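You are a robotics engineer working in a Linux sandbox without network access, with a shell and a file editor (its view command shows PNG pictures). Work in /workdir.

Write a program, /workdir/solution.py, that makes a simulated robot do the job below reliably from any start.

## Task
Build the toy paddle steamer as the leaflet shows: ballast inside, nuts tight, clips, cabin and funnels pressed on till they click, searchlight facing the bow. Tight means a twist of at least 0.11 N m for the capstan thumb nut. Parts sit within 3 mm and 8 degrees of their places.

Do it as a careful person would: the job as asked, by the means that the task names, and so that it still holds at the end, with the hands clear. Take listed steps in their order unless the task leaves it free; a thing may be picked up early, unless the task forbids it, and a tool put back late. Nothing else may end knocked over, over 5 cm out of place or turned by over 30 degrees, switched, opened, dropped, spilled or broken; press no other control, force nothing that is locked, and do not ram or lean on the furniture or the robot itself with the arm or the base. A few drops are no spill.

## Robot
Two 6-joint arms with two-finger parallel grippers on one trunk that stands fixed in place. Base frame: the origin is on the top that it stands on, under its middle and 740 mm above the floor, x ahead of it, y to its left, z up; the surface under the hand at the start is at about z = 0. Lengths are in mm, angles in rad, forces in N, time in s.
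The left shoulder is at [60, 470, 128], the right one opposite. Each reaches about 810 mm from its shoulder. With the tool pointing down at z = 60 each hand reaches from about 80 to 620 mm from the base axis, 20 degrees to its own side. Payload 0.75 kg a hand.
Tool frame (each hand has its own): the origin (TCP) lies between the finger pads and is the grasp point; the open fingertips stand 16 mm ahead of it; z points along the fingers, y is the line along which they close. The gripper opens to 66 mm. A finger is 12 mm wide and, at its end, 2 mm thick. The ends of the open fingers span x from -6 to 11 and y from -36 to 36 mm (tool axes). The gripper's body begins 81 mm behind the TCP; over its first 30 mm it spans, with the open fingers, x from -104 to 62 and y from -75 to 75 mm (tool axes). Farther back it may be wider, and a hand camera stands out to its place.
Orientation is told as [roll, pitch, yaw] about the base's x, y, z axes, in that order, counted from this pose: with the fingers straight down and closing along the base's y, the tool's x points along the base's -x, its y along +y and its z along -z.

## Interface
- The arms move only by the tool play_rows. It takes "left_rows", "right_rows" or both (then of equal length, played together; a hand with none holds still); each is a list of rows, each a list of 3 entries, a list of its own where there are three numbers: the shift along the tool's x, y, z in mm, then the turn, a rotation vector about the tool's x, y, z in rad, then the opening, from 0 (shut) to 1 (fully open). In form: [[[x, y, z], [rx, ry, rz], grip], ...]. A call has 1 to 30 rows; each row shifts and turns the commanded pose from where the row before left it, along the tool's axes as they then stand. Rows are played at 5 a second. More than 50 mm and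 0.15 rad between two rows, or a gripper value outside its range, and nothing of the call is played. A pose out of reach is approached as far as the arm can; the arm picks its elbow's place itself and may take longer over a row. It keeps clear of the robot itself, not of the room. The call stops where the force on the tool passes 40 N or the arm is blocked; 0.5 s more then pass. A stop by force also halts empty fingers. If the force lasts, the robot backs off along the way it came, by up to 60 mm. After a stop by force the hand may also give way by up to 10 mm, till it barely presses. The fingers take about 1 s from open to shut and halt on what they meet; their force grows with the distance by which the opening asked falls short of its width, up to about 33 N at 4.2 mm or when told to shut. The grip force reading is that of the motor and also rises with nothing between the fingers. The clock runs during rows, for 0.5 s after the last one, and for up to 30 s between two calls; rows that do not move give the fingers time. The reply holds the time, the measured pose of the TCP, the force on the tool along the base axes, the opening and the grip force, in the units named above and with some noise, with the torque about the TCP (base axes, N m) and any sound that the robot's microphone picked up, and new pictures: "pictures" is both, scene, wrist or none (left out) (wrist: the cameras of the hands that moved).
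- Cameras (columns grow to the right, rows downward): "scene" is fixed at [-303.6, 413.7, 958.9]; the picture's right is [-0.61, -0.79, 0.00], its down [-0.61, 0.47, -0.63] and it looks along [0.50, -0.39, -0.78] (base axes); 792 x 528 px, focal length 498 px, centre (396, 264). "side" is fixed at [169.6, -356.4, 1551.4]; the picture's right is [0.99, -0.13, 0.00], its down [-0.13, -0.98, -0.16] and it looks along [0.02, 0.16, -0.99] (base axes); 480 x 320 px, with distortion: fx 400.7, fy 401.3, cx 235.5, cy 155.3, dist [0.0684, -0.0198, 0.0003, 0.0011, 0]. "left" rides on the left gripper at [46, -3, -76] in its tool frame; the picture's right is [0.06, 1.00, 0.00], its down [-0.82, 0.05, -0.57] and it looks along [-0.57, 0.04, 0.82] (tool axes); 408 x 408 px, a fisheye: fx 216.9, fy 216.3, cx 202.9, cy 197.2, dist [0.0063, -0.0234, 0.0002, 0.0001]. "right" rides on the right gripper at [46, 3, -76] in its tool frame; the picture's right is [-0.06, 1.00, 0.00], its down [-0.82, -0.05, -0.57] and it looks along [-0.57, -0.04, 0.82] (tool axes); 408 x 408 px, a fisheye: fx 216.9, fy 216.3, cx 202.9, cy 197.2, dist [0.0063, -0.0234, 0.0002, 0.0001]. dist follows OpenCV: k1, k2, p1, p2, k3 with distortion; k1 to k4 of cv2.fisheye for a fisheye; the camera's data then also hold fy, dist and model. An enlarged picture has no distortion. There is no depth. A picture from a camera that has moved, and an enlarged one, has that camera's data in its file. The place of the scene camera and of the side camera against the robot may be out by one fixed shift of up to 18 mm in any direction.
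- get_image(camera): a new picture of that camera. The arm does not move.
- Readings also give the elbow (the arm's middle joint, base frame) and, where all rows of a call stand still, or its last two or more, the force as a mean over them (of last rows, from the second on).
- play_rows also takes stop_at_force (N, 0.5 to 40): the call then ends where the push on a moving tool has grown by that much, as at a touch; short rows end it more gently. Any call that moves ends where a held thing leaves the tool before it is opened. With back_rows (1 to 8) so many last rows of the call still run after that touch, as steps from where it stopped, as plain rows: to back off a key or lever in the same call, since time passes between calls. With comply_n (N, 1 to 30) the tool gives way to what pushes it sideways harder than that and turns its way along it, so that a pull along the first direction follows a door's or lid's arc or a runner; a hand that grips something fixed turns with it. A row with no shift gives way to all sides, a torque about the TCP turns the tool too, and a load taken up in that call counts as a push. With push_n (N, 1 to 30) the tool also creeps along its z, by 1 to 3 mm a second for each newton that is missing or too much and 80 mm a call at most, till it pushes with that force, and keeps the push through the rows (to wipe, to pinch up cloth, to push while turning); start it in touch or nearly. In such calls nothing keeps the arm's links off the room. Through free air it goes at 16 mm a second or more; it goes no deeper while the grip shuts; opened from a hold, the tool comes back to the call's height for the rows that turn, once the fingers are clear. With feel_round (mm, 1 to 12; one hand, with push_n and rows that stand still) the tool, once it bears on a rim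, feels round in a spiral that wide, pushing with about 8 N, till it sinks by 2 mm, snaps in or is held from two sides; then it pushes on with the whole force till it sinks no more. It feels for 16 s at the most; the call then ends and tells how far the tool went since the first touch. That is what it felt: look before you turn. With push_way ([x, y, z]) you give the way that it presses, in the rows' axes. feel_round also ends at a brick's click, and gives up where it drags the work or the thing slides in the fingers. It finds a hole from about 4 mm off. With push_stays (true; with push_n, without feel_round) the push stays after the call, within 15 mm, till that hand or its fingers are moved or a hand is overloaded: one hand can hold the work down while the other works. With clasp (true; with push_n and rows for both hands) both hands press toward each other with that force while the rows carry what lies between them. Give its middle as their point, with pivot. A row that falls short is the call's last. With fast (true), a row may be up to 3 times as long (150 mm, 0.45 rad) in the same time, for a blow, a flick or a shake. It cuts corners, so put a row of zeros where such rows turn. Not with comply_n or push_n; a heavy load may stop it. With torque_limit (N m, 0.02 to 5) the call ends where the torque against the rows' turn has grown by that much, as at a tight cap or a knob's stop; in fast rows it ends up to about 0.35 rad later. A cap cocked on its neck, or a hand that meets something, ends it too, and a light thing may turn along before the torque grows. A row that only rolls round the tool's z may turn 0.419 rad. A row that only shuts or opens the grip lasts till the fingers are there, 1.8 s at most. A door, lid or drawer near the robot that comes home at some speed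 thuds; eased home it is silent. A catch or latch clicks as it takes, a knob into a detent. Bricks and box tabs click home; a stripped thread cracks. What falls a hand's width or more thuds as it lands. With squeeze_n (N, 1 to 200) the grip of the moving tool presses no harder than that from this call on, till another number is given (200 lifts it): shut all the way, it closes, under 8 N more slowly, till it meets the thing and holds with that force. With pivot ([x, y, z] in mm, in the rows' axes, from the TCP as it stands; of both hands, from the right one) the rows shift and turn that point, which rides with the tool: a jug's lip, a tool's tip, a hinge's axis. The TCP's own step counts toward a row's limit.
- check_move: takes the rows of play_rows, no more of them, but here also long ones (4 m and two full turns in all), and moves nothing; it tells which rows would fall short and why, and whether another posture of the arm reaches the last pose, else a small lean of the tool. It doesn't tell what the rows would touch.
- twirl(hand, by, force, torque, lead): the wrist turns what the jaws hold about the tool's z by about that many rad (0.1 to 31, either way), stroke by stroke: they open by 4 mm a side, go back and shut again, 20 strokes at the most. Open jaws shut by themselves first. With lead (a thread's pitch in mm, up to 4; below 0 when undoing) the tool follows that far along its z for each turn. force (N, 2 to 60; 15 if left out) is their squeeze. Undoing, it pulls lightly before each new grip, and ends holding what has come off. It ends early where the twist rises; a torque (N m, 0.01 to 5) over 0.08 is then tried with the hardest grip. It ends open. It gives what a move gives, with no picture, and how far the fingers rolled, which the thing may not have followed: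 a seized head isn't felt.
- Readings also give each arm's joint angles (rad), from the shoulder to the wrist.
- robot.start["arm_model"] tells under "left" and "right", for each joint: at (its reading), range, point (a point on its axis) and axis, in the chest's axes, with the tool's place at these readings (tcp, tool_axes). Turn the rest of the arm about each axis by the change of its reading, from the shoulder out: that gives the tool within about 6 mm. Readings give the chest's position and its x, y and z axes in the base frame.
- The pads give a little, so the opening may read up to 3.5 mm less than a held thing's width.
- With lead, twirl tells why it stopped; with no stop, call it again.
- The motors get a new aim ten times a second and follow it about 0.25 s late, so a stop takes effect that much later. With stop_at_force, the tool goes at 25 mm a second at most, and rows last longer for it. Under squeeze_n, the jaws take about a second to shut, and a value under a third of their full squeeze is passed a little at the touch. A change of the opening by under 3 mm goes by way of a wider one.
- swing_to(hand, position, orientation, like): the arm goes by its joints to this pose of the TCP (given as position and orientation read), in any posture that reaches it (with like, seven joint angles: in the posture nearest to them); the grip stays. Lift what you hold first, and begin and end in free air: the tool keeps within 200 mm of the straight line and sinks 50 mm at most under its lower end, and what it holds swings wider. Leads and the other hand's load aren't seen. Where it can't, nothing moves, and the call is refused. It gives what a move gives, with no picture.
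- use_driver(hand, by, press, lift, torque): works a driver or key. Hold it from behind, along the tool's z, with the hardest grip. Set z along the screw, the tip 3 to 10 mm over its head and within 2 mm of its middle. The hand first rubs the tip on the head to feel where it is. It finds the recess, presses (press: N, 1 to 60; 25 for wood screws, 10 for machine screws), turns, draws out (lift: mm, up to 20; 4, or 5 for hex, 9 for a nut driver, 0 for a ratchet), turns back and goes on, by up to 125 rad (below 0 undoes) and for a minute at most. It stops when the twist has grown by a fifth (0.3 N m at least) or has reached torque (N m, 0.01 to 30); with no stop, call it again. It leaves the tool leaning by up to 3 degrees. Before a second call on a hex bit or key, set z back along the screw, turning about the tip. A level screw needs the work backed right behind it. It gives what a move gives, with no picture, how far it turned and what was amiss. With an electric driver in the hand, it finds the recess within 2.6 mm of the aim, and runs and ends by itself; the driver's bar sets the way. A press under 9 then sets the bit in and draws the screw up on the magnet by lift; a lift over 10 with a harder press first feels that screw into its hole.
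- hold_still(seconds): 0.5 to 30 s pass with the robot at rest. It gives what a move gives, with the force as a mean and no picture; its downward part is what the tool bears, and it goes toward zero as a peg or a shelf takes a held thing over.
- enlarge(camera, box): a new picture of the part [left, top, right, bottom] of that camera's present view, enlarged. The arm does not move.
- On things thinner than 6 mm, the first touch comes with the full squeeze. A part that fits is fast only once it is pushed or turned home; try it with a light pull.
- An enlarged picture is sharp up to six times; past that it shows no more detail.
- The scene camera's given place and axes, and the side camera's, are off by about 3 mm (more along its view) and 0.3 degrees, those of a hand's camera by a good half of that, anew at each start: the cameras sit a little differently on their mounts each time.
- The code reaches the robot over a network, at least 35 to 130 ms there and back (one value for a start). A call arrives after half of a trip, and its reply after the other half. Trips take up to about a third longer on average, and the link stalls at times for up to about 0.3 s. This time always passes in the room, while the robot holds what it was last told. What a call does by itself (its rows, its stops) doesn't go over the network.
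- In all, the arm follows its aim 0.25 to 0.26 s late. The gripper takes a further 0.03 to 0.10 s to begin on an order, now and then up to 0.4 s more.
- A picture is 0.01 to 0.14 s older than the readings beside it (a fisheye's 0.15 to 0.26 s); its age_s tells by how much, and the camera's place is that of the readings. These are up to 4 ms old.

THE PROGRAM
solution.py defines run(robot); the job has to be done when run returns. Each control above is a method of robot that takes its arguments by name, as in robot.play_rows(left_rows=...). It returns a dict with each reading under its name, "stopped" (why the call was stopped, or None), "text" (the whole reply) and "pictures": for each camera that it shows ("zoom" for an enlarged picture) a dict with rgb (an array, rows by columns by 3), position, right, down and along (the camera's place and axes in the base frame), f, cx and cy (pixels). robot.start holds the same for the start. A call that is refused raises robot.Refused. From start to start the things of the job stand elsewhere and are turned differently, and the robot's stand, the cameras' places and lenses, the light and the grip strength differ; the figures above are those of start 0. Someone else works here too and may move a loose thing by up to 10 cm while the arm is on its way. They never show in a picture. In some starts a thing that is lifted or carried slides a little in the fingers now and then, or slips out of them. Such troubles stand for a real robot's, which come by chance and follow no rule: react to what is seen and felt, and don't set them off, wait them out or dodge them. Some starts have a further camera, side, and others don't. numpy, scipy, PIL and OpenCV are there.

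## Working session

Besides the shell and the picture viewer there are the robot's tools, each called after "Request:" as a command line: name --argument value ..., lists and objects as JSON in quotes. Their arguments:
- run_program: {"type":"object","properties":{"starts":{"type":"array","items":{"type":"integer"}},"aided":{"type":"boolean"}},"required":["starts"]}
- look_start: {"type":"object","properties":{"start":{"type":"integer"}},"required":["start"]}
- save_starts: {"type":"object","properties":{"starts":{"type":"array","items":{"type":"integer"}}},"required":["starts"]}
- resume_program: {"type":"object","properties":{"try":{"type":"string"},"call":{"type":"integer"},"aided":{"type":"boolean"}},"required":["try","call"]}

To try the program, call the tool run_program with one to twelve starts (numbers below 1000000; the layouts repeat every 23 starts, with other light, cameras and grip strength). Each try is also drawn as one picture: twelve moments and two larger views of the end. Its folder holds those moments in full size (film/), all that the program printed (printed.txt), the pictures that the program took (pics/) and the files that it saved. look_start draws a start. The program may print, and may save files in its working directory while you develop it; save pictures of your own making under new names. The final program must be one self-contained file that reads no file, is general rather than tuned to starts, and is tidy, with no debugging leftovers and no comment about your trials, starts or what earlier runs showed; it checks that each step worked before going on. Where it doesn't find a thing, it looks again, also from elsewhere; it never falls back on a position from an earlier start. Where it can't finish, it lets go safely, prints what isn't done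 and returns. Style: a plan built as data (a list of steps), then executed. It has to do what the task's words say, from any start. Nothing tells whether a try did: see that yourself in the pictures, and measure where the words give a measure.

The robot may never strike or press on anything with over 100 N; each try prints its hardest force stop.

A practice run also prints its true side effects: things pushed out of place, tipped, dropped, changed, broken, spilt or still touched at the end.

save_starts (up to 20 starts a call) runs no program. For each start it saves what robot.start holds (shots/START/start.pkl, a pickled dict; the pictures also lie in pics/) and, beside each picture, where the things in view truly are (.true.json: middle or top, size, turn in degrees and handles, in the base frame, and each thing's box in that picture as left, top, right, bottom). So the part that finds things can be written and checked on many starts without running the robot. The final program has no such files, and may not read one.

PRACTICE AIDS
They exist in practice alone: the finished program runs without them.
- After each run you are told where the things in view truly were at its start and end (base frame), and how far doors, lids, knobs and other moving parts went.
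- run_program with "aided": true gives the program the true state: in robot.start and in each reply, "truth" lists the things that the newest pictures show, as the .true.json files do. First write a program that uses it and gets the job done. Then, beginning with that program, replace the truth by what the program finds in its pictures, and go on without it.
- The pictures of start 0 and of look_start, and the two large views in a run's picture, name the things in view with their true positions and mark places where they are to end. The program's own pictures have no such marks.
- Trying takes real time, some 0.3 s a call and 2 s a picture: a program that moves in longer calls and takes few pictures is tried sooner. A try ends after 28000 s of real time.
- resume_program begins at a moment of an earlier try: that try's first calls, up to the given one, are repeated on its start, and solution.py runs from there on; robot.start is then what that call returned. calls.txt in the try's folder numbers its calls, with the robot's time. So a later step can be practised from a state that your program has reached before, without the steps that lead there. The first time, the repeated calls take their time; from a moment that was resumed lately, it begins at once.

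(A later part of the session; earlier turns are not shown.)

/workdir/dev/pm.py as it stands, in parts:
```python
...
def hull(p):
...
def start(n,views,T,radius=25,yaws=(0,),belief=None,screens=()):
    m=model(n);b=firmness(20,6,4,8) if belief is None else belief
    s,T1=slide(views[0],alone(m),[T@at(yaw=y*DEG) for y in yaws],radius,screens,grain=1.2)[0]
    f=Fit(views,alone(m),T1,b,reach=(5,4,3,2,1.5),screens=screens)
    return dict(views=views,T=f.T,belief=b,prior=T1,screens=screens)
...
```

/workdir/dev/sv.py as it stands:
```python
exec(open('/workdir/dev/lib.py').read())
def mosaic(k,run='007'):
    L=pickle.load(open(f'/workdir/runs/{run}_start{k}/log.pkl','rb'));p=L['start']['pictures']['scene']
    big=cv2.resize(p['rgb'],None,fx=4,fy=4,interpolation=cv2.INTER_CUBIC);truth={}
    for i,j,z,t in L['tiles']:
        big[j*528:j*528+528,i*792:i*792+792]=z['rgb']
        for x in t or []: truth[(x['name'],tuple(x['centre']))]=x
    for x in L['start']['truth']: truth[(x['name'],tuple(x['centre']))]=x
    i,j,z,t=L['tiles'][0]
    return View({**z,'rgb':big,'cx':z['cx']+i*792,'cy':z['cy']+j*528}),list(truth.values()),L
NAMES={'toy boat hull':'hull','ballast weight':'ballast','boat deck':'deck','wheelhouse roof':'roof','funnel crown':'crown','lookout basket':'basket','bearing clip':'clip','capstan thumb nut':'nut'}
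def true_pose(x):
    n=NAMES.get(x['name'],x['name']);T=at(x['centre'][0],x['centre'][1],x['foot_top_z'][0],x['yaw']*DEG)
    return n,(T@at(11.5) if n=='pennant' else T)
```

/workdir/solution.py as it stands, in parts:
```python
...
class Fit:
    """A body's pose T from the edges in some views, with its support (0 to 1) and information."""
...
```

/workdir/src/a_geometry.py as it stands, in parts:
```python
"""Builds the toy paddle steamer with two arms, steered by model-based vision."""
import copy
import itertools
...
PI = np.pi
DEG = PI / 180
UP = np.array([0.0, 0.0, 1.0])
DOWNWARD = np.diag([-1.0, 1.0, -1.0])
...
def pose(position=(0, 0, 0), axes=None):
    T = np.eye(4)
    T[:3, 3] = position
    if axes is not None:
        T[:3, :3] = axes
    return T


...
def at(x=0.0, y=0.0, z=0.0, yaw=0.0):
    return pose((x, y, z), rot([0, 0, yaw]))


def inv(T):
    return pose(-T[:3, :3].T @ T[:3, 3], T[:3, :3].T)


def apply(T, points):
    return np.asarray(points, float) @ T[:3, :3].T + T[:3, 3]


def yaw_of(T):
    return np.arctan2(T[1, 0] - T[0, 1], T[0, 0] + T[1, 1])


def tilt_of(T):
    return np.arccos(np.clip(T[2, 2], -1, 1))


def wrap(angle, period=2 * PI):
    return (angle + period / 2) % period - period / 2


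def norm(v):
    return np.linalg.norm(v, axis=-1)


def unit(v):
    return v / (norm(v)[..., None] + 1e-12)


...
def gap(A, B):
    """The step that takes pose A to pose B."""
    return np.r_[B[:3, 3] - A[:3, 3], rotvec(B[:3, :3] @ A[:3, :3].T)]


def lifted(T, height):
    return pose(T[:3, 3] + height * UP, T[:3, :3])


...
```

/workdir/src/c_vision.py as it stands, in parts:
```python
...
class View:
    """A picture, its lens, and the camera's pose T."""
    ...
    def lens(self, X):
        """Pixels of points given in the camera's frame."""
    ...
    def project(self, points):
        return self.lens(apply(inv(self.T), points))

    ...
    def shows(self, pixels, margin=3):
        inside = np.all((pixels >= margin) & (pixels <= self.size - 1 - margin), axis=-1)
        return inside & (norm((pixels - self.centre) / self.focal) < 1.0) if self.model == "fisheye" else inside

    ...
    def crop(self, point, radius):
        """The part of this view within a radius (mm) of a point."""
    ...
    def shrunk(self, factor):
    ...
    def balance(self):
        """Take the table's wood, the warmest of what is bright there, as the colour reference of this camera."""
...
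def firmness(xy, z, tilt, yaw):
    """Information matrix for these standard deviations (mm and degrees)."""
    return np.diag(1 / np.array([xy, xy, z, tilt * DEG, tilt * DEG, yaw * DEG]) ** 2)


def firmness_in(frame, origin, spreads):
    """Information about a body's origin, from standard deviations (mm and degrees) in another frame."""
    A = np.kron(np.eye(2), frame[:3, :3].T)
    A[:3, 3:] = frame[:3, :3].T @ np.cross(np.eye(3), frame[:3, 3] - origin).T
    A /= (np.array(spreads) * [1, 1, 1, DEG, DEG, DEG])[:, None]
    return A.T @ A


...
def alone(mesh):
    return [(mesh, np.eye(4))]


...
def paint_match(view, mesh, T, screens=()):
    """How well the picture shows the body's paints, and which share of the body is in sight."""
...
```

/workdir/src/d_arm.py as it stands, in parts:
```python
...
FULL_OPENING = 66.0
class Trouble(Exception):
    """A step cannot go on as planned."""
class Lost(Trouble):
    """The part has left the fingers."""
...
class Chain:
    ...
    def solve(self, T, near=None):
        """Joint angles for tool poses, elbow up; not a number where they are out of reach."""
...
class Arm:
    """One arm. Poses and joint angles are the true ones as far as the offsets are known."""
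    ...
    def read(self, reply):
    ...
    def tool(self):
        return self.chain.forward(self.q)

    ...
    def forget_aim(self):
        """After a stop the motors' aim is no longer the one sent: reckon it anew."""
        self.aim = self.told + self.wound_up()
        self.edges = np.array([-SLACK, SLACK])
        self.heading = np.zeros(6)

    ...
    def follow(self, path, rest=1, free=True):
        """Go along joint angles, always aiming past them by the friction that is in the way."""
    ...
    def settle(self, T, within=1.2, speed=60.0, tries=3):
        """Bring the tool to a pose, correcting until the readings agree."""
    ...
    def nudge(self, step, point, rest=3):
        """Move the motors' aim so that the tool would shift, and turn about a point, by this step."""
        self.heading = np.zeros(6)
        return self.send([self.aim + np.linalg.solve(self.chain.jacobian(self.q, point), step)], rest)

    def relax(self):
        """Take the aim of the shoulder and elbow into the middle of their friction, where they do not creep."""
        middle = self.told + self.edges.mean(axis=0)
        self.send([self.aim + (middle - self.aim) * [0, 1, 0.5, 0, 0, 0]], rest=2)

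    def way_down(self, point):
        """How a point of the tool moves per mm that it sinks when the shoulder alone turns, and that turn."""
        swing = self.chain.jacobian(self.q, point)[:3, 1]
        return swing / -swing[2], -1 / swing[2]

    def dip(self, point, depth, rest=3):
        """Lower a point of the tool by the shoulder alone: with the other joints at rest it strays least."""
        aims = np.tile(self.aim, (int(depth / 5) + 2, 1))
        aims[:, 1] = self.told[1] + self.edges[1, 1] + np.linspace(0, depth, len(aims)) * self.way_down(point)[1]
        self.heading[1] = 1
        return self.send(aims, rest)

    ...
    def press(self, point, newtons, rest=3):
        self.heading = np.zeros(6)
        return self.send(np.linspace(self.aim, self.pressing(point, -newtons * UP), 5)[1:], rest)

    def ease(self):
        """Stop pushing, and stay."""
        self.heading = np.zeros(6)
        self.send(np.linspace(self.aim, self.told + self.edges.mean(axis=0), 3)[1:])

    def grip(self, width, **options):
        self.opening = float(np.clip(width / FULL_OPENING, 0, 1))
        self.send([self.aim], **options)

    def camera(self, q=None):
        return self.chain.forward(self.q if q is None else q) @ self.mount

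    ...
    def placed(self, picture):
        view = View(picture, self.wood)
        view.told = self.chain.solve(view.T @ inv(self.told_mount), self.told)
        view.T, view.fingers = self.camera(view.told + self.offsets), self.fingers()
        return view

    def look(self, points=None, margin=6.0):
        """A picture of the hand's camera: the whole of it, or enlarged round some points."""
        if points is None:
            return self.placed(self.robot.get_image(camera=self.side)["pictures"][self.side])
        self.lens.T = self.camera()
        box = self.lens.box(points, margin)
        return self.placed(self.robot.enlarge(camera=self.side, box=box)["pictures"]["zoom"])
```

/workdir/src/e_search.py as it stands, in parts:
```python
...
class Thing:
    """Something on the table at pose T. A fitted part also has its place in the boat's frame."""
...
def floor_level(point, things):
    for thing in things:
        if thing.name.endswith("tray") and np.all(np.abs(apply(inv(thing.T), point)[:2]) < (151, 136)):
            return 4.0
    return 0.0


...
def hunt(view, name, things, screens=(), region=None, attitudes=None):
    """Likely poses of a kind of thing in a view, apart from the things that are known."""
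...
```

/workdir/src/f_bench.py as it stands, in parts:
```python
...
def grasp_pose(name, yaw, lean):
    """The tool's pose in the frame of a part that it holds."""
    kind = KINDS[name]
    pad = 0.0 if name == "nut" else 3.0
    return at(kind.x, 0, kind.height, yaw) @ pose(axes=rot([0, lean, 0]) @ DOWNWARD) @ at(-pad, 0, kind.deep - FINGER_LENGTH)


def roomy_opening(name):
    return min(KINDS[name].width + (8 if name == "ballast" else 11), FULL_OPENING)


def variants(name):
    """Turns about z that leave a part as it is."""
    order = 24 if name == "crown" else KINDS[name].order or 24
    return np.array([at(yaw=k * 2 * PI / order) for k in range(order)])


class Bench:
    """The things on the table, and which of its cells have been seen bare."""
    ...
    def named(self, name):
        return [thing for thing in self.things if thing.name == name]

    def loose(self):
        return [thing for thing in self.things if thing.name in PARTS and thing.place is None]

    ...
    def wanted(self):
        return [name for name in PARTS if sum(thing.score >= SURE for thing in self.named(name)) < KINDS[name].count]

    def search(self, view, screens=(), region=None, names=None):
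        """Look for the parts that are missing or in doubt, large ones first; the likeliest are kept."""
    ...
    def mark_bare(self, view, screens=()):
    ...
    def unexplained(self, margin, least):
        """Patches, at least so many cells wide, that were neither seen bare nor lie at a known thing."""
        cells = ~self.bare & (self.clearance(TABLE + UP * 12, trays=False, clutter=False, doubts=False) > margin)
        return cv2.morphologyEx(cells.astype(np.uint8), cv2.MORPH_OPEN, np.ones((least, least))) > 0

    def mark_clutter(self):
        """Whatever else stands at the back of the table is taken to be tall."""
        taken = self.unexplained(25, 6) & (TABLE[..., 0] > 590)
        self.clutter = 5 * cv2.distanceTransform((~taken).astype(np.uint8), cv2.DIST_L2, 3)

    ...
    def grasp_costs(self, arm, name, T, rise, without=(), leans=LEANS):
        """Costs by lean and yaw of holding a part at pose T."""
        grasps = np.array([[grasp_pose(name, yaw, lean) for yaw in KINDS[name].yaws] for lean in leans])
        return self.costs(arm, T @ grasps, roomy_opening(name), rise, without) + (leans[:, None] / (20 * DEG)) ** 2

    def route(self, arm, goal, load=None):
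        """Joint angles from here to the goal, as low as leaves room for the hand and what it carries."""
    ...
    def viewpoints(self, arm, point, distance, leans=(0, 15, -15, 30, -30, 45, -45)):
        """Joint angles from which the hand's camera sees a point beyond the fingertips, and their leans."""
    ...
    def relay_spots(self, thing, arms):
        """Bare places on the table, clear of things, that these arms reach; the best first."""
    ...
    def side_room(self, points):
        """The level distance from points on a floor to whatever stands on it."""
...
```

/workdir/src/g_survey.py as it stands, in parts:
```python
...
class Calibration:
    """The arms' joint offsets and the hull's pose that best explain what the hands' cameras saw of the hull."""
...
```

```bash
cd /workdir; df -h . | tail -1; head -5 runs/007_start0/calls.txt | cut -c1-150; cat > src/h_job.py <<'E'


# ---------------------------------------------------------------- the job

class Missing(Trouble):
    """A thing is not where it was last seen."""


def levelled(T, z=None):
    return at(T[0, 3], T[1, 3], T[2, 3] if z is None else z, yaw_of(T))


def nearest_variant(name, T, like):
    """Pose T, turned to the one of its look-alike yaws that is nearest to another pose's."""
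    order, turn = KINDS[name].order, yaw_of(inv(T) @ like)
    return T @ at(yaw=turn - wrap(turn, 2 * PI / order) if order else turn)


class Workplace:
    """The robot at its bench: moves the arms about and keeps track of the things."""

    def __init__(self, robot):
        self.robot, self.bench = robot, Bench()
        self.arms = [Arm(robot, side) for side in ("left", "right")]
        self.scene_shift, self.hull = np.zeros(3), None
        self.held, self.holder, self.in_hand = None, None, None

    # -- moving

    def parking(self, arm):
        return arm.chain.solve(pose(arm.chain.shoulder * [1, 1, 0] + [240, 30 * np.sign(arm.chain.shoulder[1]), 280], DOWNWARD))

    def park(self, arm):
        if np.abs(arm.q - self.parking(arm)).max() > 0.15:
            self.drive(arm, self.parking(arm))

    def drive(self, arm, q):
        load = None
        if self.holder is arm:
            load = np.c_[apply(self.in_hand, self.held.mesh.spots[:50]), np.full(50, 2.0)]
        stopped = arm.follow(self.bench.route(arm, q, load), rest=2)
        self.check_hold()
        if stopped:
            raise Trouble(f"the {arm.side} arm was stopped: {stopped}")

    def travel(self, arm, q):
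        for other in self.arms:
            if other is not arm:
                self.park(other)
        self.drive(arm, q)

    def check_hold(self):
        if self.held and self.holder.width < KINDS[self.held.name].width - 6.5:
            raise Lost(f"the {self.held.name} slipped out of the fingers")

    # -- seeing

    def scene_view(self):
        """The table as the fixed camera sees it, pieced together from enlargements."""
        for arm in self.arms:
            self.park(arm)
        whole = View(self.robot.get_image(camera="scene")["pictures"]["scene"])
        pixels = whole.project(TABLE[4:-12:4, 8:-8:4].reshape(-1, 3) + 20 * UP)
        rgb, (width, height) = cv2.resize(whole.rgb, None, fx=4, fy=4, interpolation=cv2.INTER_CUBIC), whole.size
        for i, j in np.unique(pixels[whole.shows(pixels)] // (whole.size // 4), axis=0).astype(int):
            box = np.array([i, j, i + 1, j + 1]) * np.tile(whole.size // 4, 2)
            zoom = self.robot.enlarge(camera="scene", box=box.tolist())["pictures"]["zoom"]
            rgb[j * height:(j + 1) * height, i * width:(i + 1) * width] = zoom["rgb"]
        view = View({**zoom, "rgb": rgb, "cx": zoom["cx"] + i * width, "cy": zoom["cy"] + j * height})
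        view.T[:3, 3] += self.scene_shift
        view.balance()
        return view

    def survey(self):
        """Find the hull, calibrate the arms on it, then find the parts."""
        scene = self.scene_view()
        for name, middle in (("hull", (300, 0)), ("leaflet", (600, 0))):
            self.bench.things += hunt(scene, name, [], region=(np.array(middle), 220))[:1]
        if not self.bench.named("hull"):
            raise Trouble("the hull is not in sight")
        self.hull = self.bench.named("hull")[0]
        seen = Fit([scene.crop(self.hull.middle, 210).shrunk(1.5)], alone(self.hull.mesh), self.hull.T,
                   firmness(20, 12, 0.3, 3), reach=(8, 5, 3, 2, 1.5)).T
        self.hull.T, self.hull.place = levelled(seen, 0), at()
        self.calibrate()
        self.scene_shift = self.hull.T[:3, 3] - seen[:3, 3]
        scene.T[:3, 3] += self.scene_shift
        self.bench.things = [self.hull]
        for name, middle in (("leaflet", (600, 0)), ("hull tray", (330, 330)), ("fittings tray", (330, -370))):
            self.bench.things += hunt(scene, name, self.bench.things, region=(np.array(middle), 200))[:1]
        for thing in self.bench.things:
            thing.T, thing.score = levelled(thing.T, 0), 1.0
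        self.bench.search(scene)
        self.bench.mark_bare(scene)
        log("scene", view=scene.shrunk(2), things=self.bench.things)  # dev
        self.sweep(self.bench.unexplained(12, 4))
        self.bench.mark_clutter()

    def calibrate(self):
        calibration = Calibration(self.arms, self.hull)
        for arm in self.arms:
            towards = unit((arm.chain.shoulder - self.hull.T[:3, 3]) * [1, 1, 0])
            options = np.concatenate([self.bench.viewpoints(arm, self.hull.T[:3, 3] + 40 * UP + shift * towards, 230)[0]
                                      for shift in (10, 60)])
            chosen = [options[np.argmin(norm(options - arm.q))]]
            while len(chosen) < 8:
                apart = norm((options[:, None] - np.array(chosen)) * [1, 1, 1, 1, 1, 0.45]).min(axis=1)
                chosen.append(options[np.argmax(apart)])
            woods = []
            for q in sorted(chosen[:5], key=lambda q: q[5]) + chosen[5:]:
                self.travel(arm, q)
                view = arm.look()
                if calibration.add(arm, view):
                    woods.append(view.balance())
                log("calibrate", view=view, side=arm.side, T=self.hull.T, offsets=arm.offsets / DEG, good=len(woods))  # dev
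                if len(woods) == 5:
                    break
            if len(woods) < 2:
                raise Trouble(f"the {arm.side} hand's camera does not make out the hull")
            arm.wood = np.median(woods, axis=0)
            if arm is self.arms[-1]:
                self.park(arm)

    def inspect(self, point, radius=115, names=None, fresh=False):
        """Look down on a place with a hand's camera and search it for parts."""
        options = []
        for arm in self.arms:
            for distance in (290, 240):
                for q, lean in zip(*self.bench.viewpoints(arm, point, distance)):
                    options.append((3 * lean + 0.15 * norm(q - arm.q) + (distance < 290) + 0.001 * norm(point - arm.chain.shoulder)
                                    + fresh * np.random.rand(), arm.side, tuple(q), arm))
        if not options:
            return
        *_, q, arm = min(options)
        self.travel(arm, np.array(q))
        view = arm.look(point[None], radius)
        self.bench.search(view, view.fingers, (point, 1.4 * radius), names)
        self.bench.mark_bare(view, view.fingers)
        log("inspect", view=view, side=arm.side, point=point, things=self.bench.things)  # dev

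    def sweep(self, cells, until_found=False):
        """Inspect these cells of the table and the parts that are in doubt."""
        reach = np.min([norm(TABLE[..., :2] - arm.chain.shoulder[:2]) for arm in self.arms], axis=0)
        cells = cells & (reach < 700) & (TABLE[..., 0] < 690) & (np.abs(TABLE[..., 1]) < 670)
        for leaflet in self.bench.named("leaflet"):
            local = apply(inv(leaflet.T), TABLE)
            cells &= (local[..., 0] < -5) | (np.abs(local[..., 1]) > 220)
        for x, y, radius, _ in POSTS:
            cells &= norm(TABLE[..., :2] - (x, y)) > radius + 10
        done = np.zeros_like(cells)
        for _ in range(40):
            todo = cells & (until_found | ~self.bench.bare)
            todo = cv2.morphologyEx(todo.astype(np.uint8), cv2.MORPH_OPEN, np.ones((4, 4))) > 0
            for thing in self.bench.loose():
                todo |= (norm(TABLE[..., :2] - thing.middle[:2]) < 40) & (thing.score < SURE)
            todo = (todo & ~done).astype(np.float32)
            if not todo.any() or (until_found and not self.bench.wanted()):
                break
            worth = cv2.GaussianBlur(todo, (0, 0), 12) ** 0.3 - np.min(
                [norm(TABLE - arm.tool[:3, 3]) + 400 * (np.abs(arm.q - self.parking(arm)).max() < 0.15) for arm in self.arms], axis=0) / 2000
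            point = TABLE.reshape(-1, 3)[np.argmax(np.where(cv2.GaussianBlur(todo, (0, 0), 8) > 0.002, worth, -9))]
            point = TABLE[(todo > 0) & (norm(TABLE - point) < max(110, norm(TABLE[todo > 0] - point).min() + 20))].mean(axis=0)
            self.inspect(point)
            done |= norm(TABLE - point) < 112

    def refine(self, views, name, T, screens):
        """A loose part's pose from close pictures: it stands level unless they show that it is tilted."""
        fits = [Fit(views, alone(MESHES[name]), T, belief, prior, screens, reach=(4, 2.5, 1.5, 0.8, 0.5)) for belief, prior in (
            (firmness(10, 2, 0.4, 10), levelled(T)), (firmness(10, 4, 8, 10), T))]
        tilted = tilt_of(fits[1].T) > 3 * DEG and fits[1].support > fits[0].support + 0.05
        fit = fits[int(tilted)]
        paint, _ = paint_match(views[-1], MESHES[name], fit.T, screens)
        return Thing(name, fit.T, min(fit.support, fit.all_round, 1.0) * (0.4 + 0.6 * paint))

    def locate(self, arm, thing, margin=25):
        """Measure a loose part's pose with a hand's camera."""
        view = arm.look(apply(thing.T, thing.mesh.points), margin)
        others = [other for other in self.bench.things if other is not thing and other.score >= SURE]
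        screens = view.fingers + self.bench.screens([thing])
        guesses = [thing] + hunt(view, thing.name, others, view.fingers, (thing.middle, margin + 10))[:2]
        best = max((self.refine([view], thing.name, guess.T, screens) for guess in guesses), key=lambda found: found.score)
        log("locate", view=view, name=thing.name, T=best.T, score=best.score, moved=gap(thing.T, nearest_variant(thing.name, best.T, thing.T)))  # dev
        if best.score < 0.5:
            raise Missing(f"the {thing.name} is not where it was")
        thing.T, thing.score = nearest_variant(thing.name, best.T, thing.T), max(best.score, SURE)
        return view

    def held_body(self):
        return [(self.held.mesh, self.holder.tool @ self.in_hand)] if self.held else []

    def see_held(self, view):
        """Measure how the part sits in the fingers; it may have slid."""
        arm, mesh = self.holder, self.held.mesh
        T = arm.tool @ self.in_hand
        pads = arm.tool @ at(3, 0, FINGER_LENGTH - KINDS[self.held.name].deep)
        fits = [Fit([view], alone(mesh), T, firmness_in(pads, T[:3, 3], spreads), screens=view.fingers, reach=reach)
                for spreads, reach in (((0.7, 0.4, 0.5, 0.7, 1.0, 1.5), (1.5, 1, 0.6, 0.4)),
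                                       ((5, 0.5, 5, 1.5, 12, 5), (7, 5, 3, 2, 1, 0.6, 0.4)))]
        fit = fits[int(fits[1].support > fits[0].support + 0.08)]
        log("held", view=view, name=self.held.name, T=fit.T, support=[f.support for f in fits], seen=fit.seen, tool=arm.tool, moved=gap(self.in_hand, inv(arm.tool) @ fit.T))  # dev
        if fit.support > 0.4:
            self.in_hand = inv(arm.tool) @ fit.T
        return fit.support

    def move_boat(self, T):
        for thing in self.bench.things:
            if thing.place is not None:
                thing.T = T @ thing.place

    def see_boat(self, arm):
        """Measure the boat's pose with a hand's camera."""
        view = arm.look()
        base = [thing for thing in self.bench.things if thing.place is not None and thing.name in ("hull", "deck", "cabin")]
        fit = Fit([view], [(thing.mesh, thing.place) for thing in base], self.hull.T, firmness(8, 2, 0.35, 2), levelled(self.hull.T, 0),
                  view.fingers + self.held_body() + self.bench.screens(base), reach=(5, 3, 2, 1.2, 0.8), count=600)
        log("boat", view=view, T=fit.T, support=fit.support, seen=fit.seen, moved=gap(self.hull.T, fit.T), things=self.bench.things)  # dev
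        if fit.support < 0.45:
            raise Missing("the boat is not where it was")
        self.move_boat(fit.T)
        return view
E
cat > src/i_build.py <<'E'


class Builder(Workplace):
    """Takes parts, carries them over and fits them."""

    def __init__(self, robot):
        super().__init__(robot)
        self.fitted = {}

    def seat_of(self, step):
        return self.fitted[step.on].T @ step.seat

    # -- choosing grips

    @staticmethod
    def pick_rise(name):
        return max(MESHES[name].points[:, 2].max() - KINDS[name].height + 40, 90 if name == "deck" else 55)

    def pairings(self, name, take, give):
        """The cheapest way to combine costs by lean and yaw of taking a part and of giving it: cost, lean, yaw."""
        kind = KINDS[name]
        period = 2 * PI / kind.order if kind.order and name != "crown" else 1e-4
        alike = np.abs(wrap(kind.yaws[:, None] - kind.yaws, period)) < 0.01
        total = take + np.where(alike, give[:, None], np.inf).min(axis=2)
        lean, yaw = np.unravel_index(np.argmin(total), total.shape)
        return total[lean, yaw], LEANS[lean], kind.yaws[yaw]

    def plan(self, step, things):
        """Which of these parts to take, with which arm and grip, and where to set it down if it has to change hands."""
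        bench, name, rise = self.bench, step.name, self.pick_rise(step.name)
        give = {arm: bench.grasp_costs(arm, name, lifted(self.seat_of(step), 2), step.depth + 25, things) for arm in self.arms}
        if step.finish == "screw":
            for costs in give.values():
                costs[1:] = np.inf
        take = {(thing, arm): bench.grasp_costs(arm, name, thing.T, rise, [thing]) for thing in things for arm in self.arms}
        ways = [(*self.pairings(name, costs, give[arm]), thing, arm, None) for (thing, arm), costs in take.items()]
        best = min(ways, key=lambda way: way[0])
        detour = 8.0 + 6 * (name in ("mast", "funnel", "deck"))
        last = min(self.arms, key=lambda arm: give[arm].min())
        (thing, first), costs = min(take.items(), key=lambda item: item[1].min())
        if best[0] > costs.min() + give[last].min() + detour:
            for spot in bench.relay_spots(thing, (first, last)):
                for yaw in np.arange(0, 360 / KINDS[name].order, 30) * DEG if KINDS[name].order in (1, 2, 4) else [0.0]:
                    T = at(*spot, yaw)
                    there = {arm: bench.grasp_costs(arm, name, T, rise, [thing]) for arm in {first, last}}
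                    cost, lean, turn = self.pairings(name, costs, there[first])
                    ways.append((cost + self.pairings(name, there[last], give[last])[0] + detour, lean, turn, thing, first, T))
                best = min(ways, key=lambda way: way[0])
                if best[0] < costs.min() + give[last].min() + detour + 3:
                    break
        cost, lean, yaw, thing, arm, relay = best
        log("plan", name=name, cost=cost, lean=lean / DEG, yaw=yaw / DEG, side=arm.side, at=thing.T[:3, 3], relay=None if relay is None else relay[:3, 3])  # dev
        if cost > 150:
            raise Trouble(f"no grip on the {name} has room")
        return thing, arm, grasp_pose(name, yaw, lean), relay

    def best_seat(self, seat, rise):
        """Of the look-alike poses on a seat, the turn at which the held part is best let down."""
        turns = variants(self.held.name)
        tools = lifted(seat, 2) @ turns @ inv(self.in_hand)
        costs = self.bench.costs(self.holder, tools, roomy_opening(self.held.name), rise)
        if costs.min() > 150:
            raise Trouble(f"the {self.held.name} cannot be brought there as it is held")
        return turns[np.argmin(costs)]

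    # -- taking and setting down

    def take(self, step):
        """Pick up a part for this step. Returns where it has to be set down, if it has to."""
        things = [thing for thing in self.bench.loose() if thing.name == step.name]
        if not things:
            raise Missing(f"no {step.name} has been found")
        for _ in range(4):
            thing, arm, grasp, relay = self.plan(step, things)
            planned, arm.opening = thing.T, 1.0
            self.travel(arm, arm.chain.solve(lifted(planned @ grasp, self.pick_rise(step.name))))
            self.sought = thing
            view = self.locate(arm, thing)
            change = gap(planned, thing.T)
            if norm(change[:3]) < 8 and norm(change[3:]) < 5 * DEG:
                break
            things = [thing]
        arm.opening = roomy_opening(step.name) / FULL_OPENING
        arm.settle(lifted(thing.T @ grasp, self.pick_rise(step.name) - 25), within=2.5, speed=120, tries=2)
        arm.settle(lifted(thing.T @ grasp, 6), within=2.0, speed=80, tries=2)
        close = arm.look(apply(thing.T, thing.mesh.points))
        found = self.refine([close], step.name, thing.T, close.fingers + self.bench.screens([thing]))
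        log("close", view=close, name=step.name, T=found.T, score=found.score, moved=gap(thing.T, found.T), tool=arm.tool)  # dev
        if found.score < 0.4:
            arm.line(lifted(arm.tool, self.pick_rise(step.name)))
            raise Missing(f"the {step.name} is not between the fingers")
        thing.T = found.T
        arm.settle(thing.T @ grasp, within=1.0)
        before = arm.tool  # dev
        arm.grip(0)
        in_hand = inv(arm.tool) @ thing.T
        log("grip", name=step.name, width=arm.width, miss=gap(thing.T @ grasp, before), shift=gap(before, arm.tool), text=arm.reply["text"][:0])  # dev
        if abs(arm.width - KINDS[step.name].width + 1) > 4.5:
            self.let_go(arm, self.pick_rise(step.name))
            raise Trouble(f"the fingers did not close on the {step.name} as they should")
        in_hand[1, 3] -= apply(in_hand, [KINDS[step.name].x, 0, KINDS[step.name].height])[1]
        self.held, self.holder, self.in_hand = thing, arm, in_hand
        self.bench.things.remove(thing)
        arm.line(lifted(arm.tool, 40), speed=80)
        self.check_hold()
        return relay

    def let_go(self, arm, rise, opening=FULL_OPENING):
        arm.ease()
        arm.grip(opening)
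        self.held = self.holder = None
        arm.line(lifted(arm.tool, rise), speed=80)

    def set_down(self, spot):
        arm, thing = self.holder, self.held
        spot = spot @ self.best_seat(spot, 40)
        self.travel(arm, arm.chain.solve(lifted(spot, 40) @ inv(self.in_hand)))
        self.see_held(arm.look(apply(arm.tool @ self.in_hand, thing.mesh.points)))
        arm.settle(lifted(spot, 7) @ inv(self.in_hand), within=2.0)
        self.check_hold()
        foot = (arm.tool @ self.in_hand)[:3, 3]
        arm.dip(foot, foot[2] - spot[2, 3] + 5)
        log("down", name=thing.name, z=(arm.tool @ self.in_hand)[2, 3] - spot[2, 3])  # dev
        thing.T = levelled(arm.tool @ self.in_hand, spot[2, 3])
        self.bench.things.append(thing)
        self.let_go(arm, self.pick_rise(thing.name), min(roomy_opening(thing.name) + 6, FULL_OPENING))

    # -- fitting

    def see_mouth(self, step, turn):
        """Measure the held part and the one it goes on in one picture. Returns its pose where they will meet."""
        arm, parent = self.holder, self.fitted[step.on]
        mouth = step.seat @ turn @ at(z=step.depth)
        points = np.r_[apply(arm.tool @ self.in_hand, self.held.mesh.points), apply(parent.T @ step.seat, self.held.mesh.points)]
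        view = arm.look(points, 8)
        self.see_held(view)
        fit = Fit([view], alone(parent.mesh), parent.T, firmness(1.0, 0.5, 2.5 if parent.name == "mast" else 0.3, 0.7),
                  screens=view.fingers + self.held_body() + self.bench.screens([parent]), reach=(2.5, 1.5, 1, 0.6, 0.4))
        log("mouth", view=view, name=parent.name, T=fit.T, support=fit.support, seen=fit.seen, moved=gap(parent.T, fit.T), held=self.held_body()[0][1], hname=self.held.name)  # dev
        T = fit.T if fit.support > 0.4 else parent.T
        return (levelled(T @ mouth) if parent.name == "mast" else T @ mouth)

    def trim(self, mouth):
        """Correct the arm until the part, let down by the shoulder, would meet the mouth squarely."""
        arm = self.holder
        arm.relax()
        for _ in range(7):
            part = arm.tool @ self.in_hand
            miss = gap(part, mouth)
            miss[:3] -= arm.way_down(part[:3, 3])[0] * -miss[2]
            if norm(miss[:2]) < 0.35 and abs(miss[5]) * self.held.mesh.radius < 0.4:
                break
            arm.nudge(0.7 * miss * [1, 1, 0, 0, 0, 1], part[:3, 3])
        log("trim", tries=_, miss=miss * [1, 1, 1, 57.3, 57.3, 57.3], above=part[2, 3] - mouth[2, 3])  # dev

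    def enter(self, step, turn):
        """Start the held part on its peg or in its hole, trying round about if it lands on the rim."""
        arm, bite = self.holder, min(step.depth, 7)
        mouth = self.see_mouth(step, turn)
        for x, y in SEARCH:
            arm.settle(lifted(mouth, 5) @ inv(self.in_hand), within=1.8)
            self.check_hold()
            mouth = self.see_mouth(step, turn)
            aside = levelled(arm.tool @ pose(axes=DOWNWARD))[:3, :3] @ [x, y, 0]
            self.trim(pose(mouth[:3, 3] + aside, mouth[:3, :3]))
            foot = (arm.tool @ self.in_hand)[:3, 3]
            arm.dip(foot, foot[2] - mouth[2, 3] + bite + 4)
            miss = gap(mouth, arm.tool @ self.in_hand)
            log("dip", name=step.name, aside=(x, y), miss=np.r_[miss[:3] @ levelled(arm.tool @ pose(axes=DOWNWARD))[:3, :3], miss[3:] / DEG], view=arm.look(apply(mouth, self.held.mesh.points), 10))  # dev
            if -miss[2] > bite / 2 or step.finish == "screw":
                return mouth
        arm.line(lifted(arm.tool, 25))
        raise Trouble(f"the {step.name} does not go on")

    def push_home(self, step, mouth):
        arm = self.holder
        left = (arm.tool @ self.in_hand)[2, 3] - mouth[2, 3] + step.depth
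        if left > 4 and step.finish != "screw":
            arm.line(lifted(arm.tool, -left), speed=40, free=False)
        arm.heard = ""
        for newtons in (6, 12, 18, 25) if step.finish == "click" else (3,):
            arm.press(apply(arm.tool @ self.in_hand, [0, 0, KINDS[step.name].height]), newtons)
            left = (arm.tool @ self.in_hand)[2, 3] - mouth[2, 3] + step.depth
            log("press", newtons=newtons, left=left, force=arm.force, click="click" in arm.heard, stopped=arm.reply["stopped"])  # dev
            if "click" in arm.heard:
                break

    def screw_down(self):
        arm = self.holder
        for _ in range(6):
            arm.read(self.robot.twirl(hand=arm.side, by=31, force=15, torque=0.16, lead=1.0))
            log("twirl", text=arm.reply["text"], z=arm.tool[2, 3], view=arm.look())  # dev
            if arm.reply["stopped"]:
                break
        arm.opening = arm.width / FULL_OPENING
        arm.forget_aim()

    def fit(self, step):
        """Fit the held part, let go of it and see that it sits."""
        arm, thing = self.holder, self.held
        turn = self.best_seat(self.seat_of(step), step.depth + 25)
        self.travel(arm, arm.chain.solve(lifted(self.seat_of(step) @ turn, step.depth + 25) @ inv(self.in_hand)))
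        self.see_boat(arm)
        mouth = self.enter(step, turn)
        self.push_home(step, mouth)
        if step.finish == "screw":
            self.screw_down()
        thing.place = self.fitted[step.on].place @ step.seat @ turn
        thing.T = self.hull.T @ thing.place
        self.bench.things.append(thing)
        self.fitted[step.label] = thing
        self.let_go(arm, self.pick_rise(step.name) - 15, roomy_opening(step.name))
        self.check_seat(arm, step)

    def check_seat(self, arm, step):
        thing = self.fitted[step.label]
        arm.grip(FULL_OPENING)
        self.see_boat(arm)
        view = arm.look(apply(thing.T, thing.mesh.points), 12)
        fit = Fit([view], alone(thing.mesh), thing.T, firmness(2, 3, 3, 5), screens=view.fingers + self.bench.screens([thing]),
                  reach=(4, 2.5, 1.5, 1, 0.6))
        miss = gap(at(), inv(thing.T) @ fit.T)
        log("seat", view=view, name=step.name, T=fit.T, support=fit.support, seen=fit.seen, miss=miss * [1, 1, 1, 57.3, 57.3, 57.3])  # dev

    def do(self, step):
        for _ in range(4):
            relay = self.take(step)
            if relay is None:
                return self.fit(step)
            self.set_down(relay)
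        raise Trouble(f"the {step.name} cannot be brought to its place")
E
cat > src/j_plan.py <<'E'


# ---------------------------------------------------------------- the leaflet

SEARCH = [(0, 0), (0.9, 0), (-0.9, 0), (0, 0.8), (0, -0.8), (1.7, 0), (-1.7, 0)]   # mm along the tool's x and y

# Each part goes on an earlier one: its seat in that one's frame, how deep they engage, and how it is made fast.
Step = collections.namedtuple("Step", "label name on seat depth finish")
PLAN = [
    Step("ballast", "ballast", "hull", at(15, 0, 7), 5, "lay"),
    Step("paddle wheel", "paddle wheel", "hull", at(-135.5, 0, 6.3), 11, "lay"),
    Step("port clip", "clip", "hull", at(-135.5, 47, 31.3), 11.3, "click"),
    Step("starboard clip", "clip", "hull", at(-135.5, -47, 31.3), 11.3, "click"),
    Step("deck", "deck", "hull", at(39, 0, 40), 17.4, "lay"),
    Step("port life ring", "life ring", "deck", at(-109, 35, 4), 11.8, "lay"),
    Step("starboard life ring", "life ring", "deck", at(-109, -35, 4), 11.8, "lay"),
    Step("stern nut", "nut", "hull", at(-68.2, 0, 44), 13.4, "screw"),
    Step("bow nut", "nut", "hull", at(98.3, 0, 44), 13.4, "screw"),
    Step("cabin", "cabin", "deck", at(-28.8, 0, 4), 11, "click"),
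    Step("port funnel", "funnel", "cabin", at(36, 17, 32.6), 12.4, "click"),
    Step("starboard funnel", "funnel", "cabin", at(36, -17, 32.6), 12.4, "click"),
    Step("wheelhouse", "wheelhouse", "cabin", at(-28, 0, 32.6), 8.2, "lay"),
    Step("port crown", "crown", "port funnel", at(z=65.5), 8.5, "lay"),
    Step("starboard crown", "crown", "starboard funnel", at(z=65.5), 8.5, "lay"),
    Step("roof", "roof", "wheelhouse", at(z=21), 7, "lay"),
    Step("mast", "mast", "deck", at(107, 0, 4), 17, "lay"),
    Step("searchlight", "searchlight", "roof", at(z=11), 10, "lay"),
    Step("basket", "basket", "mast", at(z=50), 54, "lay"),
    Step("pennant", "pennant", "mast", at(z=82), 22, "lay"),
]
E
sed -i 's/^import copy/import collections\nimport copy/' src/a_geometry.py
python3 - <<'E'
s=open('/workdir/src/d_arm.py').read()
s=s.replace('''        if points is None:
            return self.placed(self.robot.get_image(camera=self.side)["pictures"][self.side])
        self.lens.T = self.camera()
        box = self.lens.box(points, margin)
''','''        self.lens.T = self.camera()
        box = None if points is None else self.lens.box(points, margin)
        if box is None or box[2] - box[0] > 0.75 * self.lens.size[0]:
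            return self.placed(self.robot.get_image(camera=self.side)["pictures"][self.side])
''')
open('/workdir/src/d_arm.py','w').write(s)
E
cat > dev/logging.py <<'E'
import pickle,time,traceback,os,sys
np.set_printoptions(precision=2,suppress=True,linewidth=200)
STATE=dict(calls=0,t=0.0)
class Counted:
    def __init__(s,robot): s._r=robot
    def __getattr__(s,k):
        v=getattr(s._r,k)
        if not callable(v) or k=='Refused': return v
        def call(**kw):
            STATE['calls']+=1;r=v(**kw);STATE['t']=r.get('time_s',STATE['t'])
            if r.get('stopped'): print('   STOPPED',k,r['stopped'])
            extra=[l for l in r.get('text','').splitlines() if k in('play_rows',) and not l.startswith(('left_','right_','time_s','chest'))]
            if extra: print('   TEXT',' / '.join(extra)[:300])
            return r
        return call
def log(tag,**kw):
    line=' '.join(f'{k}={(np.array(v).round(2).tolist() if isinstance(v,(np.ndarray,list,float,tuple)) else v)}'.replace(', ',',') for k,v in kw.items() if k not in('view','things','T','tool','held'))
    if 'things' in kw: kw['things']=[(t.name,t.T,t.score) for t in kw['things']]
    if 'view' in kw:
        v=kw['view'];kw['view']={k:x for k,x in v.__dict__.items() if k not in('rgb','cache','fingers')}
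        kw['view']['fingerT']=[T for _,T in getattr(v,'fingers',[])]
        kw['view']['jpg']=cv2.imencode('.jpg',v.rgb[...,::-1],[cv2.IMWRITE_JPEG_QUALITY,96,cv2.IMWRITE_JPEG_SAMPLING_FACTOR,cv2.IMWRITE_JPEG_SAMPLING_FACTOR_444])[1]
    STATE['n']=STATE.get('n',-1)+1
    print(f"#{STATE['n']} t{STATE['t']:.0f} c{STATE['calls']} {tag} {line}")
    with open('log.pkl','ab') as f: pickle.dump((tag,kw),f)
def save_state(job,k):
    d=dict(arms=[{x:v for x,v in a.__dict__.items() if x in('mount','told_mount','offsets','opening','wood','aim','edges','heading','told','width','force')} for a in job.arms],
      things=[(t.name,t.T,t.score,t.place,[l for l,x in job.fitted.items() if x is t]) for t in job.bench.things],bare=job.bench.bare,clutter=job.bench.clutter,shift=job.scene_shift,calls=STATE['calls'],step=k)
    pickle.dump(d,open(f'state{k}.pkl','wb'));print(f'== step {k} {PLAN[k].label if k<len(PLAN) else ""} call {STATE["calls"]} t {STATE["t"]:.0f} cpu {time.process_time():.0f}')
def load_state(robot,folder,k):
    import types
    d=pickle.load(open(f'{folder}/state{k}.pkl','rb'));job=Builder(types.SimpleNamespace(start=pickle.load(open(f'{folder}/start.pkl','rb'))));job.robot=robot
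    for a,x in zip(job.arms,d['arms']): a.__dict__.update(x);a.robot=robot
    for n,T,s,p,l in d['things']:
        t=Thing(n,T,s);t.place=p;job.bench.things.append(t)
        for x in l: job.fitted[x]=t
    job.bench.bare,job.bench.clutter,job.scene_shift=d['bare'],d['clutter'],d['shift'];job.hull=job.fitted['hull'];STATE['calls']=d['calls']
    return job
E
git init -q 2>/dev/null; mv dev/logging.py dev/logs.py
cat > dev/run11.py <<'E'
def run(robot):
    pickle.dump(dict(robot.start),open('start.pkl','wb'));job=Builder(Counted(robot))
    job.survey();job.fitted['hull']=job.hull
    print([(t.name,t.T[:2,3].round().tolist(),round(t.score,2)) for t in job.bench.things],job.bench.wanted())
    for k,step in enumerate(PLAN[:5]):
        save_state(job,k);job.do(step)
    save_state(job,k+1)
E
cat > dev/p1.py <<'E'
# offline planner check on saved layouts, using the mosaic detections
exec(open('/workdir/dev/sv.py').read())
import types,time
def log(tag,**kw):
    if tag=='plan': OUT.append(f"{kw['name'][:5]}:{kw['side'][0]}{kw['cost']:.0f}"+(f"/{kw['lean']:.0f}" if kw['lean'] else '')+('>' if kw['relay'] is not None else ''))
for k in map(int,sys.argv[1:]):
    OUT=[];S=pickle.load(open(f'shots/{k}/start.pkl','rb'));job=Builder(types.SimpleNamespace(start=S));B=job.bench;seen={}
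    for f in glob.glob(f'shots/{k}/pics/*.true.json'):
        for x in json.load(open(f))['things']: seen[(x['name'],tuple(x['centre']))]=x
    B.things=[Thing(*true_pose(x)) for x in seen.values()];job.hull=B.named('hull')[0];job.hull.place=at();job.fitted['hull']=job.hull
    sc=View(S['pictures']['scene']);sc.balance()
    for name,m in (("leaflet",(600,0)),("hull tray",(330,330)),("fittings tray",(330,-370))): B.things+=hunt(sc,name,B.things,region=(np.array(m),200))[:1]
    for t in B.things: t.score=1
    tr=B.named('fittings tray')[0];B.things+=[Thing('funnel',tr.T@at(35,y,4)) for y in(96,32)];B.bare[:]=True
    rng=np.random.default_rng(k)
    for name in PARTS:
        while len(B.named(name))<KINDS[name].count:
            p=np.array([rng.uniform(50,560),rng.uniform(-600,600),0])
            if B.side_room(p[None])[0]>MESHES[name].radius+15 and (name!='cabin' or p[1]<0): B.things.append(Thing(name,at(p[0],p[1],floor_level(p,B.things),rng.uniform(-3,3))))
    t0=time.time()
    for step in PLAN:
        for _ in range(3):
            try: thing,arm,g,relay=job.plan(step,[t for t in B.loose() if t.name==step.name])
            except Trouble as e: OUT.append('FAIL');thing=[t for t in B.loose() if t.name==step.name][0];break
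            if relay is None: break
            thing.T=relay
        thing.place=job.fitted[step.on].place@step.seat;thing.T=job.hull.T@thing.place;job.fitted[step.label]=thing
    print(k,job.hull.T[:2,3],round(yaw_of(job.hull.T)/DEG),f'{time.time()-t0:.0f}s',' '.join(OUT))
E
export OMP_NUM_THREADS=1; python3 dev/p1.py 0 1 2 3 > /tmp/o1 2>&1 & python3 dev/p1.py 7 8 10 13 > /tmp/o2 2>&1; wait; cat /tmp/o1 /tmp/o2
```

```text
/dev/vda        252G  2.3G   79G   3% /
1 3.6 s play_rows
2 7.3 s play_rows
3 7.4 s enlarge
4 7.5 s enlarge
5 7.7 s enlarge
/workdir/src/f_bench.py:178: RuntimeWarning: overflow encountered in multiply
  unseen = cv2.distanceTransform((~self.unexplained(10, 4)).astype(np.uint8), cv2.DIST_L2, 3)[16:110:2, ::2].ravel() * 5
0 [275. -75.] -90 4s balla:l1618/-10 FAIL paddl:l0 clip:l0 clip:l17/10 deck:l3/20 life :r0 life :r0 nut:l0 nut:l8> nut:r0 cabin:r0 funne:r0 funne:r0 wheel:r0 crown:r0 crown:r0 roof:r1/-10 mast:r0 searc:r0 baske:r0 penna:r0
1 [318.  21.] -89 5s balla:l1610 FAIL paddl:l0 clip:l0 clip:l1/-10 deck:l0 life :r3/20 life :r1/10 nut:r8> nut:l0 nut:r0 cabin:r0 funne:r0 funne:r0 wheel:r1/-10 crown:r0 crown:l1/-10 roof:r27/-40> roof:l0 mast:r0 searc:r2/-20 baske:r0 penna:r0
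2 [342.  37.] -85 4s balla:l1610 FAIL paddl:l0 clip:l0 clip:l0 deck:l0 life :r5/30 life :r3/20 nut:r8> nut:l0 nut:r0 cabin:r1/-10 funne:r1/-10 funne:r0 wheel:r2/-20 crown:r1/-10 crown:r29/30 roof:r3/20 mast:r0 searc:r3/20 baske:r0 penna:r0
3 [340.  12.] -90 4s balla:l1610 FAIL paddl:l0 clip:l0 clip:l0 deck:l1 life :r3/20 life :r1/10 nut:l0 nut:l9/-10> nut:r0 cabin:r0 funne:r0 funne:r0 wheel:r1/-10 crown:r0 crown:r0 roof:r2/-20 mast:r0 searc:r1/10 baske:r0 penna:r22/40
/workdir/src/f_bench.py:178: RuntimeWarning: overflow encountered in multiply
  unseen = cv2.distanceTransform((~self.unexplained(10, 4)).astype(np.uint8), cv2.DIST_L2, 3)[16:110:2, ::2].ravel() * 5
7 [255. -77.] 80 4s balla:l1611 FAIL paddl:l8> paddl:r0 clip:r4/-20 clip:l8> clip:r0 deck:l29/-30 life :r0 life :r0 nut:r0 nut:l0 cabin:r0 funne:r0 funne:r0 wheel:r3/20 crown:r0 crown:r0 roof:r0 mast:r1/-10 searc:r25/30 baske:r2/-20 penna:r8> penna:l0
8 [ 318. -130.] -156 5s balla:l1618> FAIL paddl:r0 clip:l8> clip:r0 clip:l2/-20 deck:linf FAIL life :r0 life :r0 nut:r0 nut:l8> nut:r0 cabin:r0 funne:r0 funne:r0 wheel:r0 crown:r0 crown:r0 roof:r0 mast:r0 searc:r1/-10 baske:r0 penna:r2/20
10 [311. -31.] 84 6s balla:r1620/-20> FAIL paddl:l8/40 clip:r5/-30 clip:l8> clip:r0 deck:l23/10 life :r0 life :r0 nut:l8> nut:r0 nut:l0 cabin:r0 funne:r1/-10 funne:r1/-10 wheel:r5/-30 crown:r1/-10 crown:r1/-10 roof:r28/30 mast:r10/40 searc:r0 baske:r10> baske:l0 penna:r9/30
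13 [334.  94.] 1 6s balla:l1610 FAIL paddl:l0 clip:l14/10 clip:l363 FAIL deck:l0 life :r3/20 life :r0 nut:r8> nut:l0 nut:r8> nut:l0 cabin:r8> cabin:l0 funne:r8/30 funne:r5/-30 wheel:r2/20 crown:r8> crown:l0 crown:r10> crown:l0 roof:r8> roof:l0 mast:r13/50 searc:r3/20 baske:l2/-20 penna:l2/-20
```

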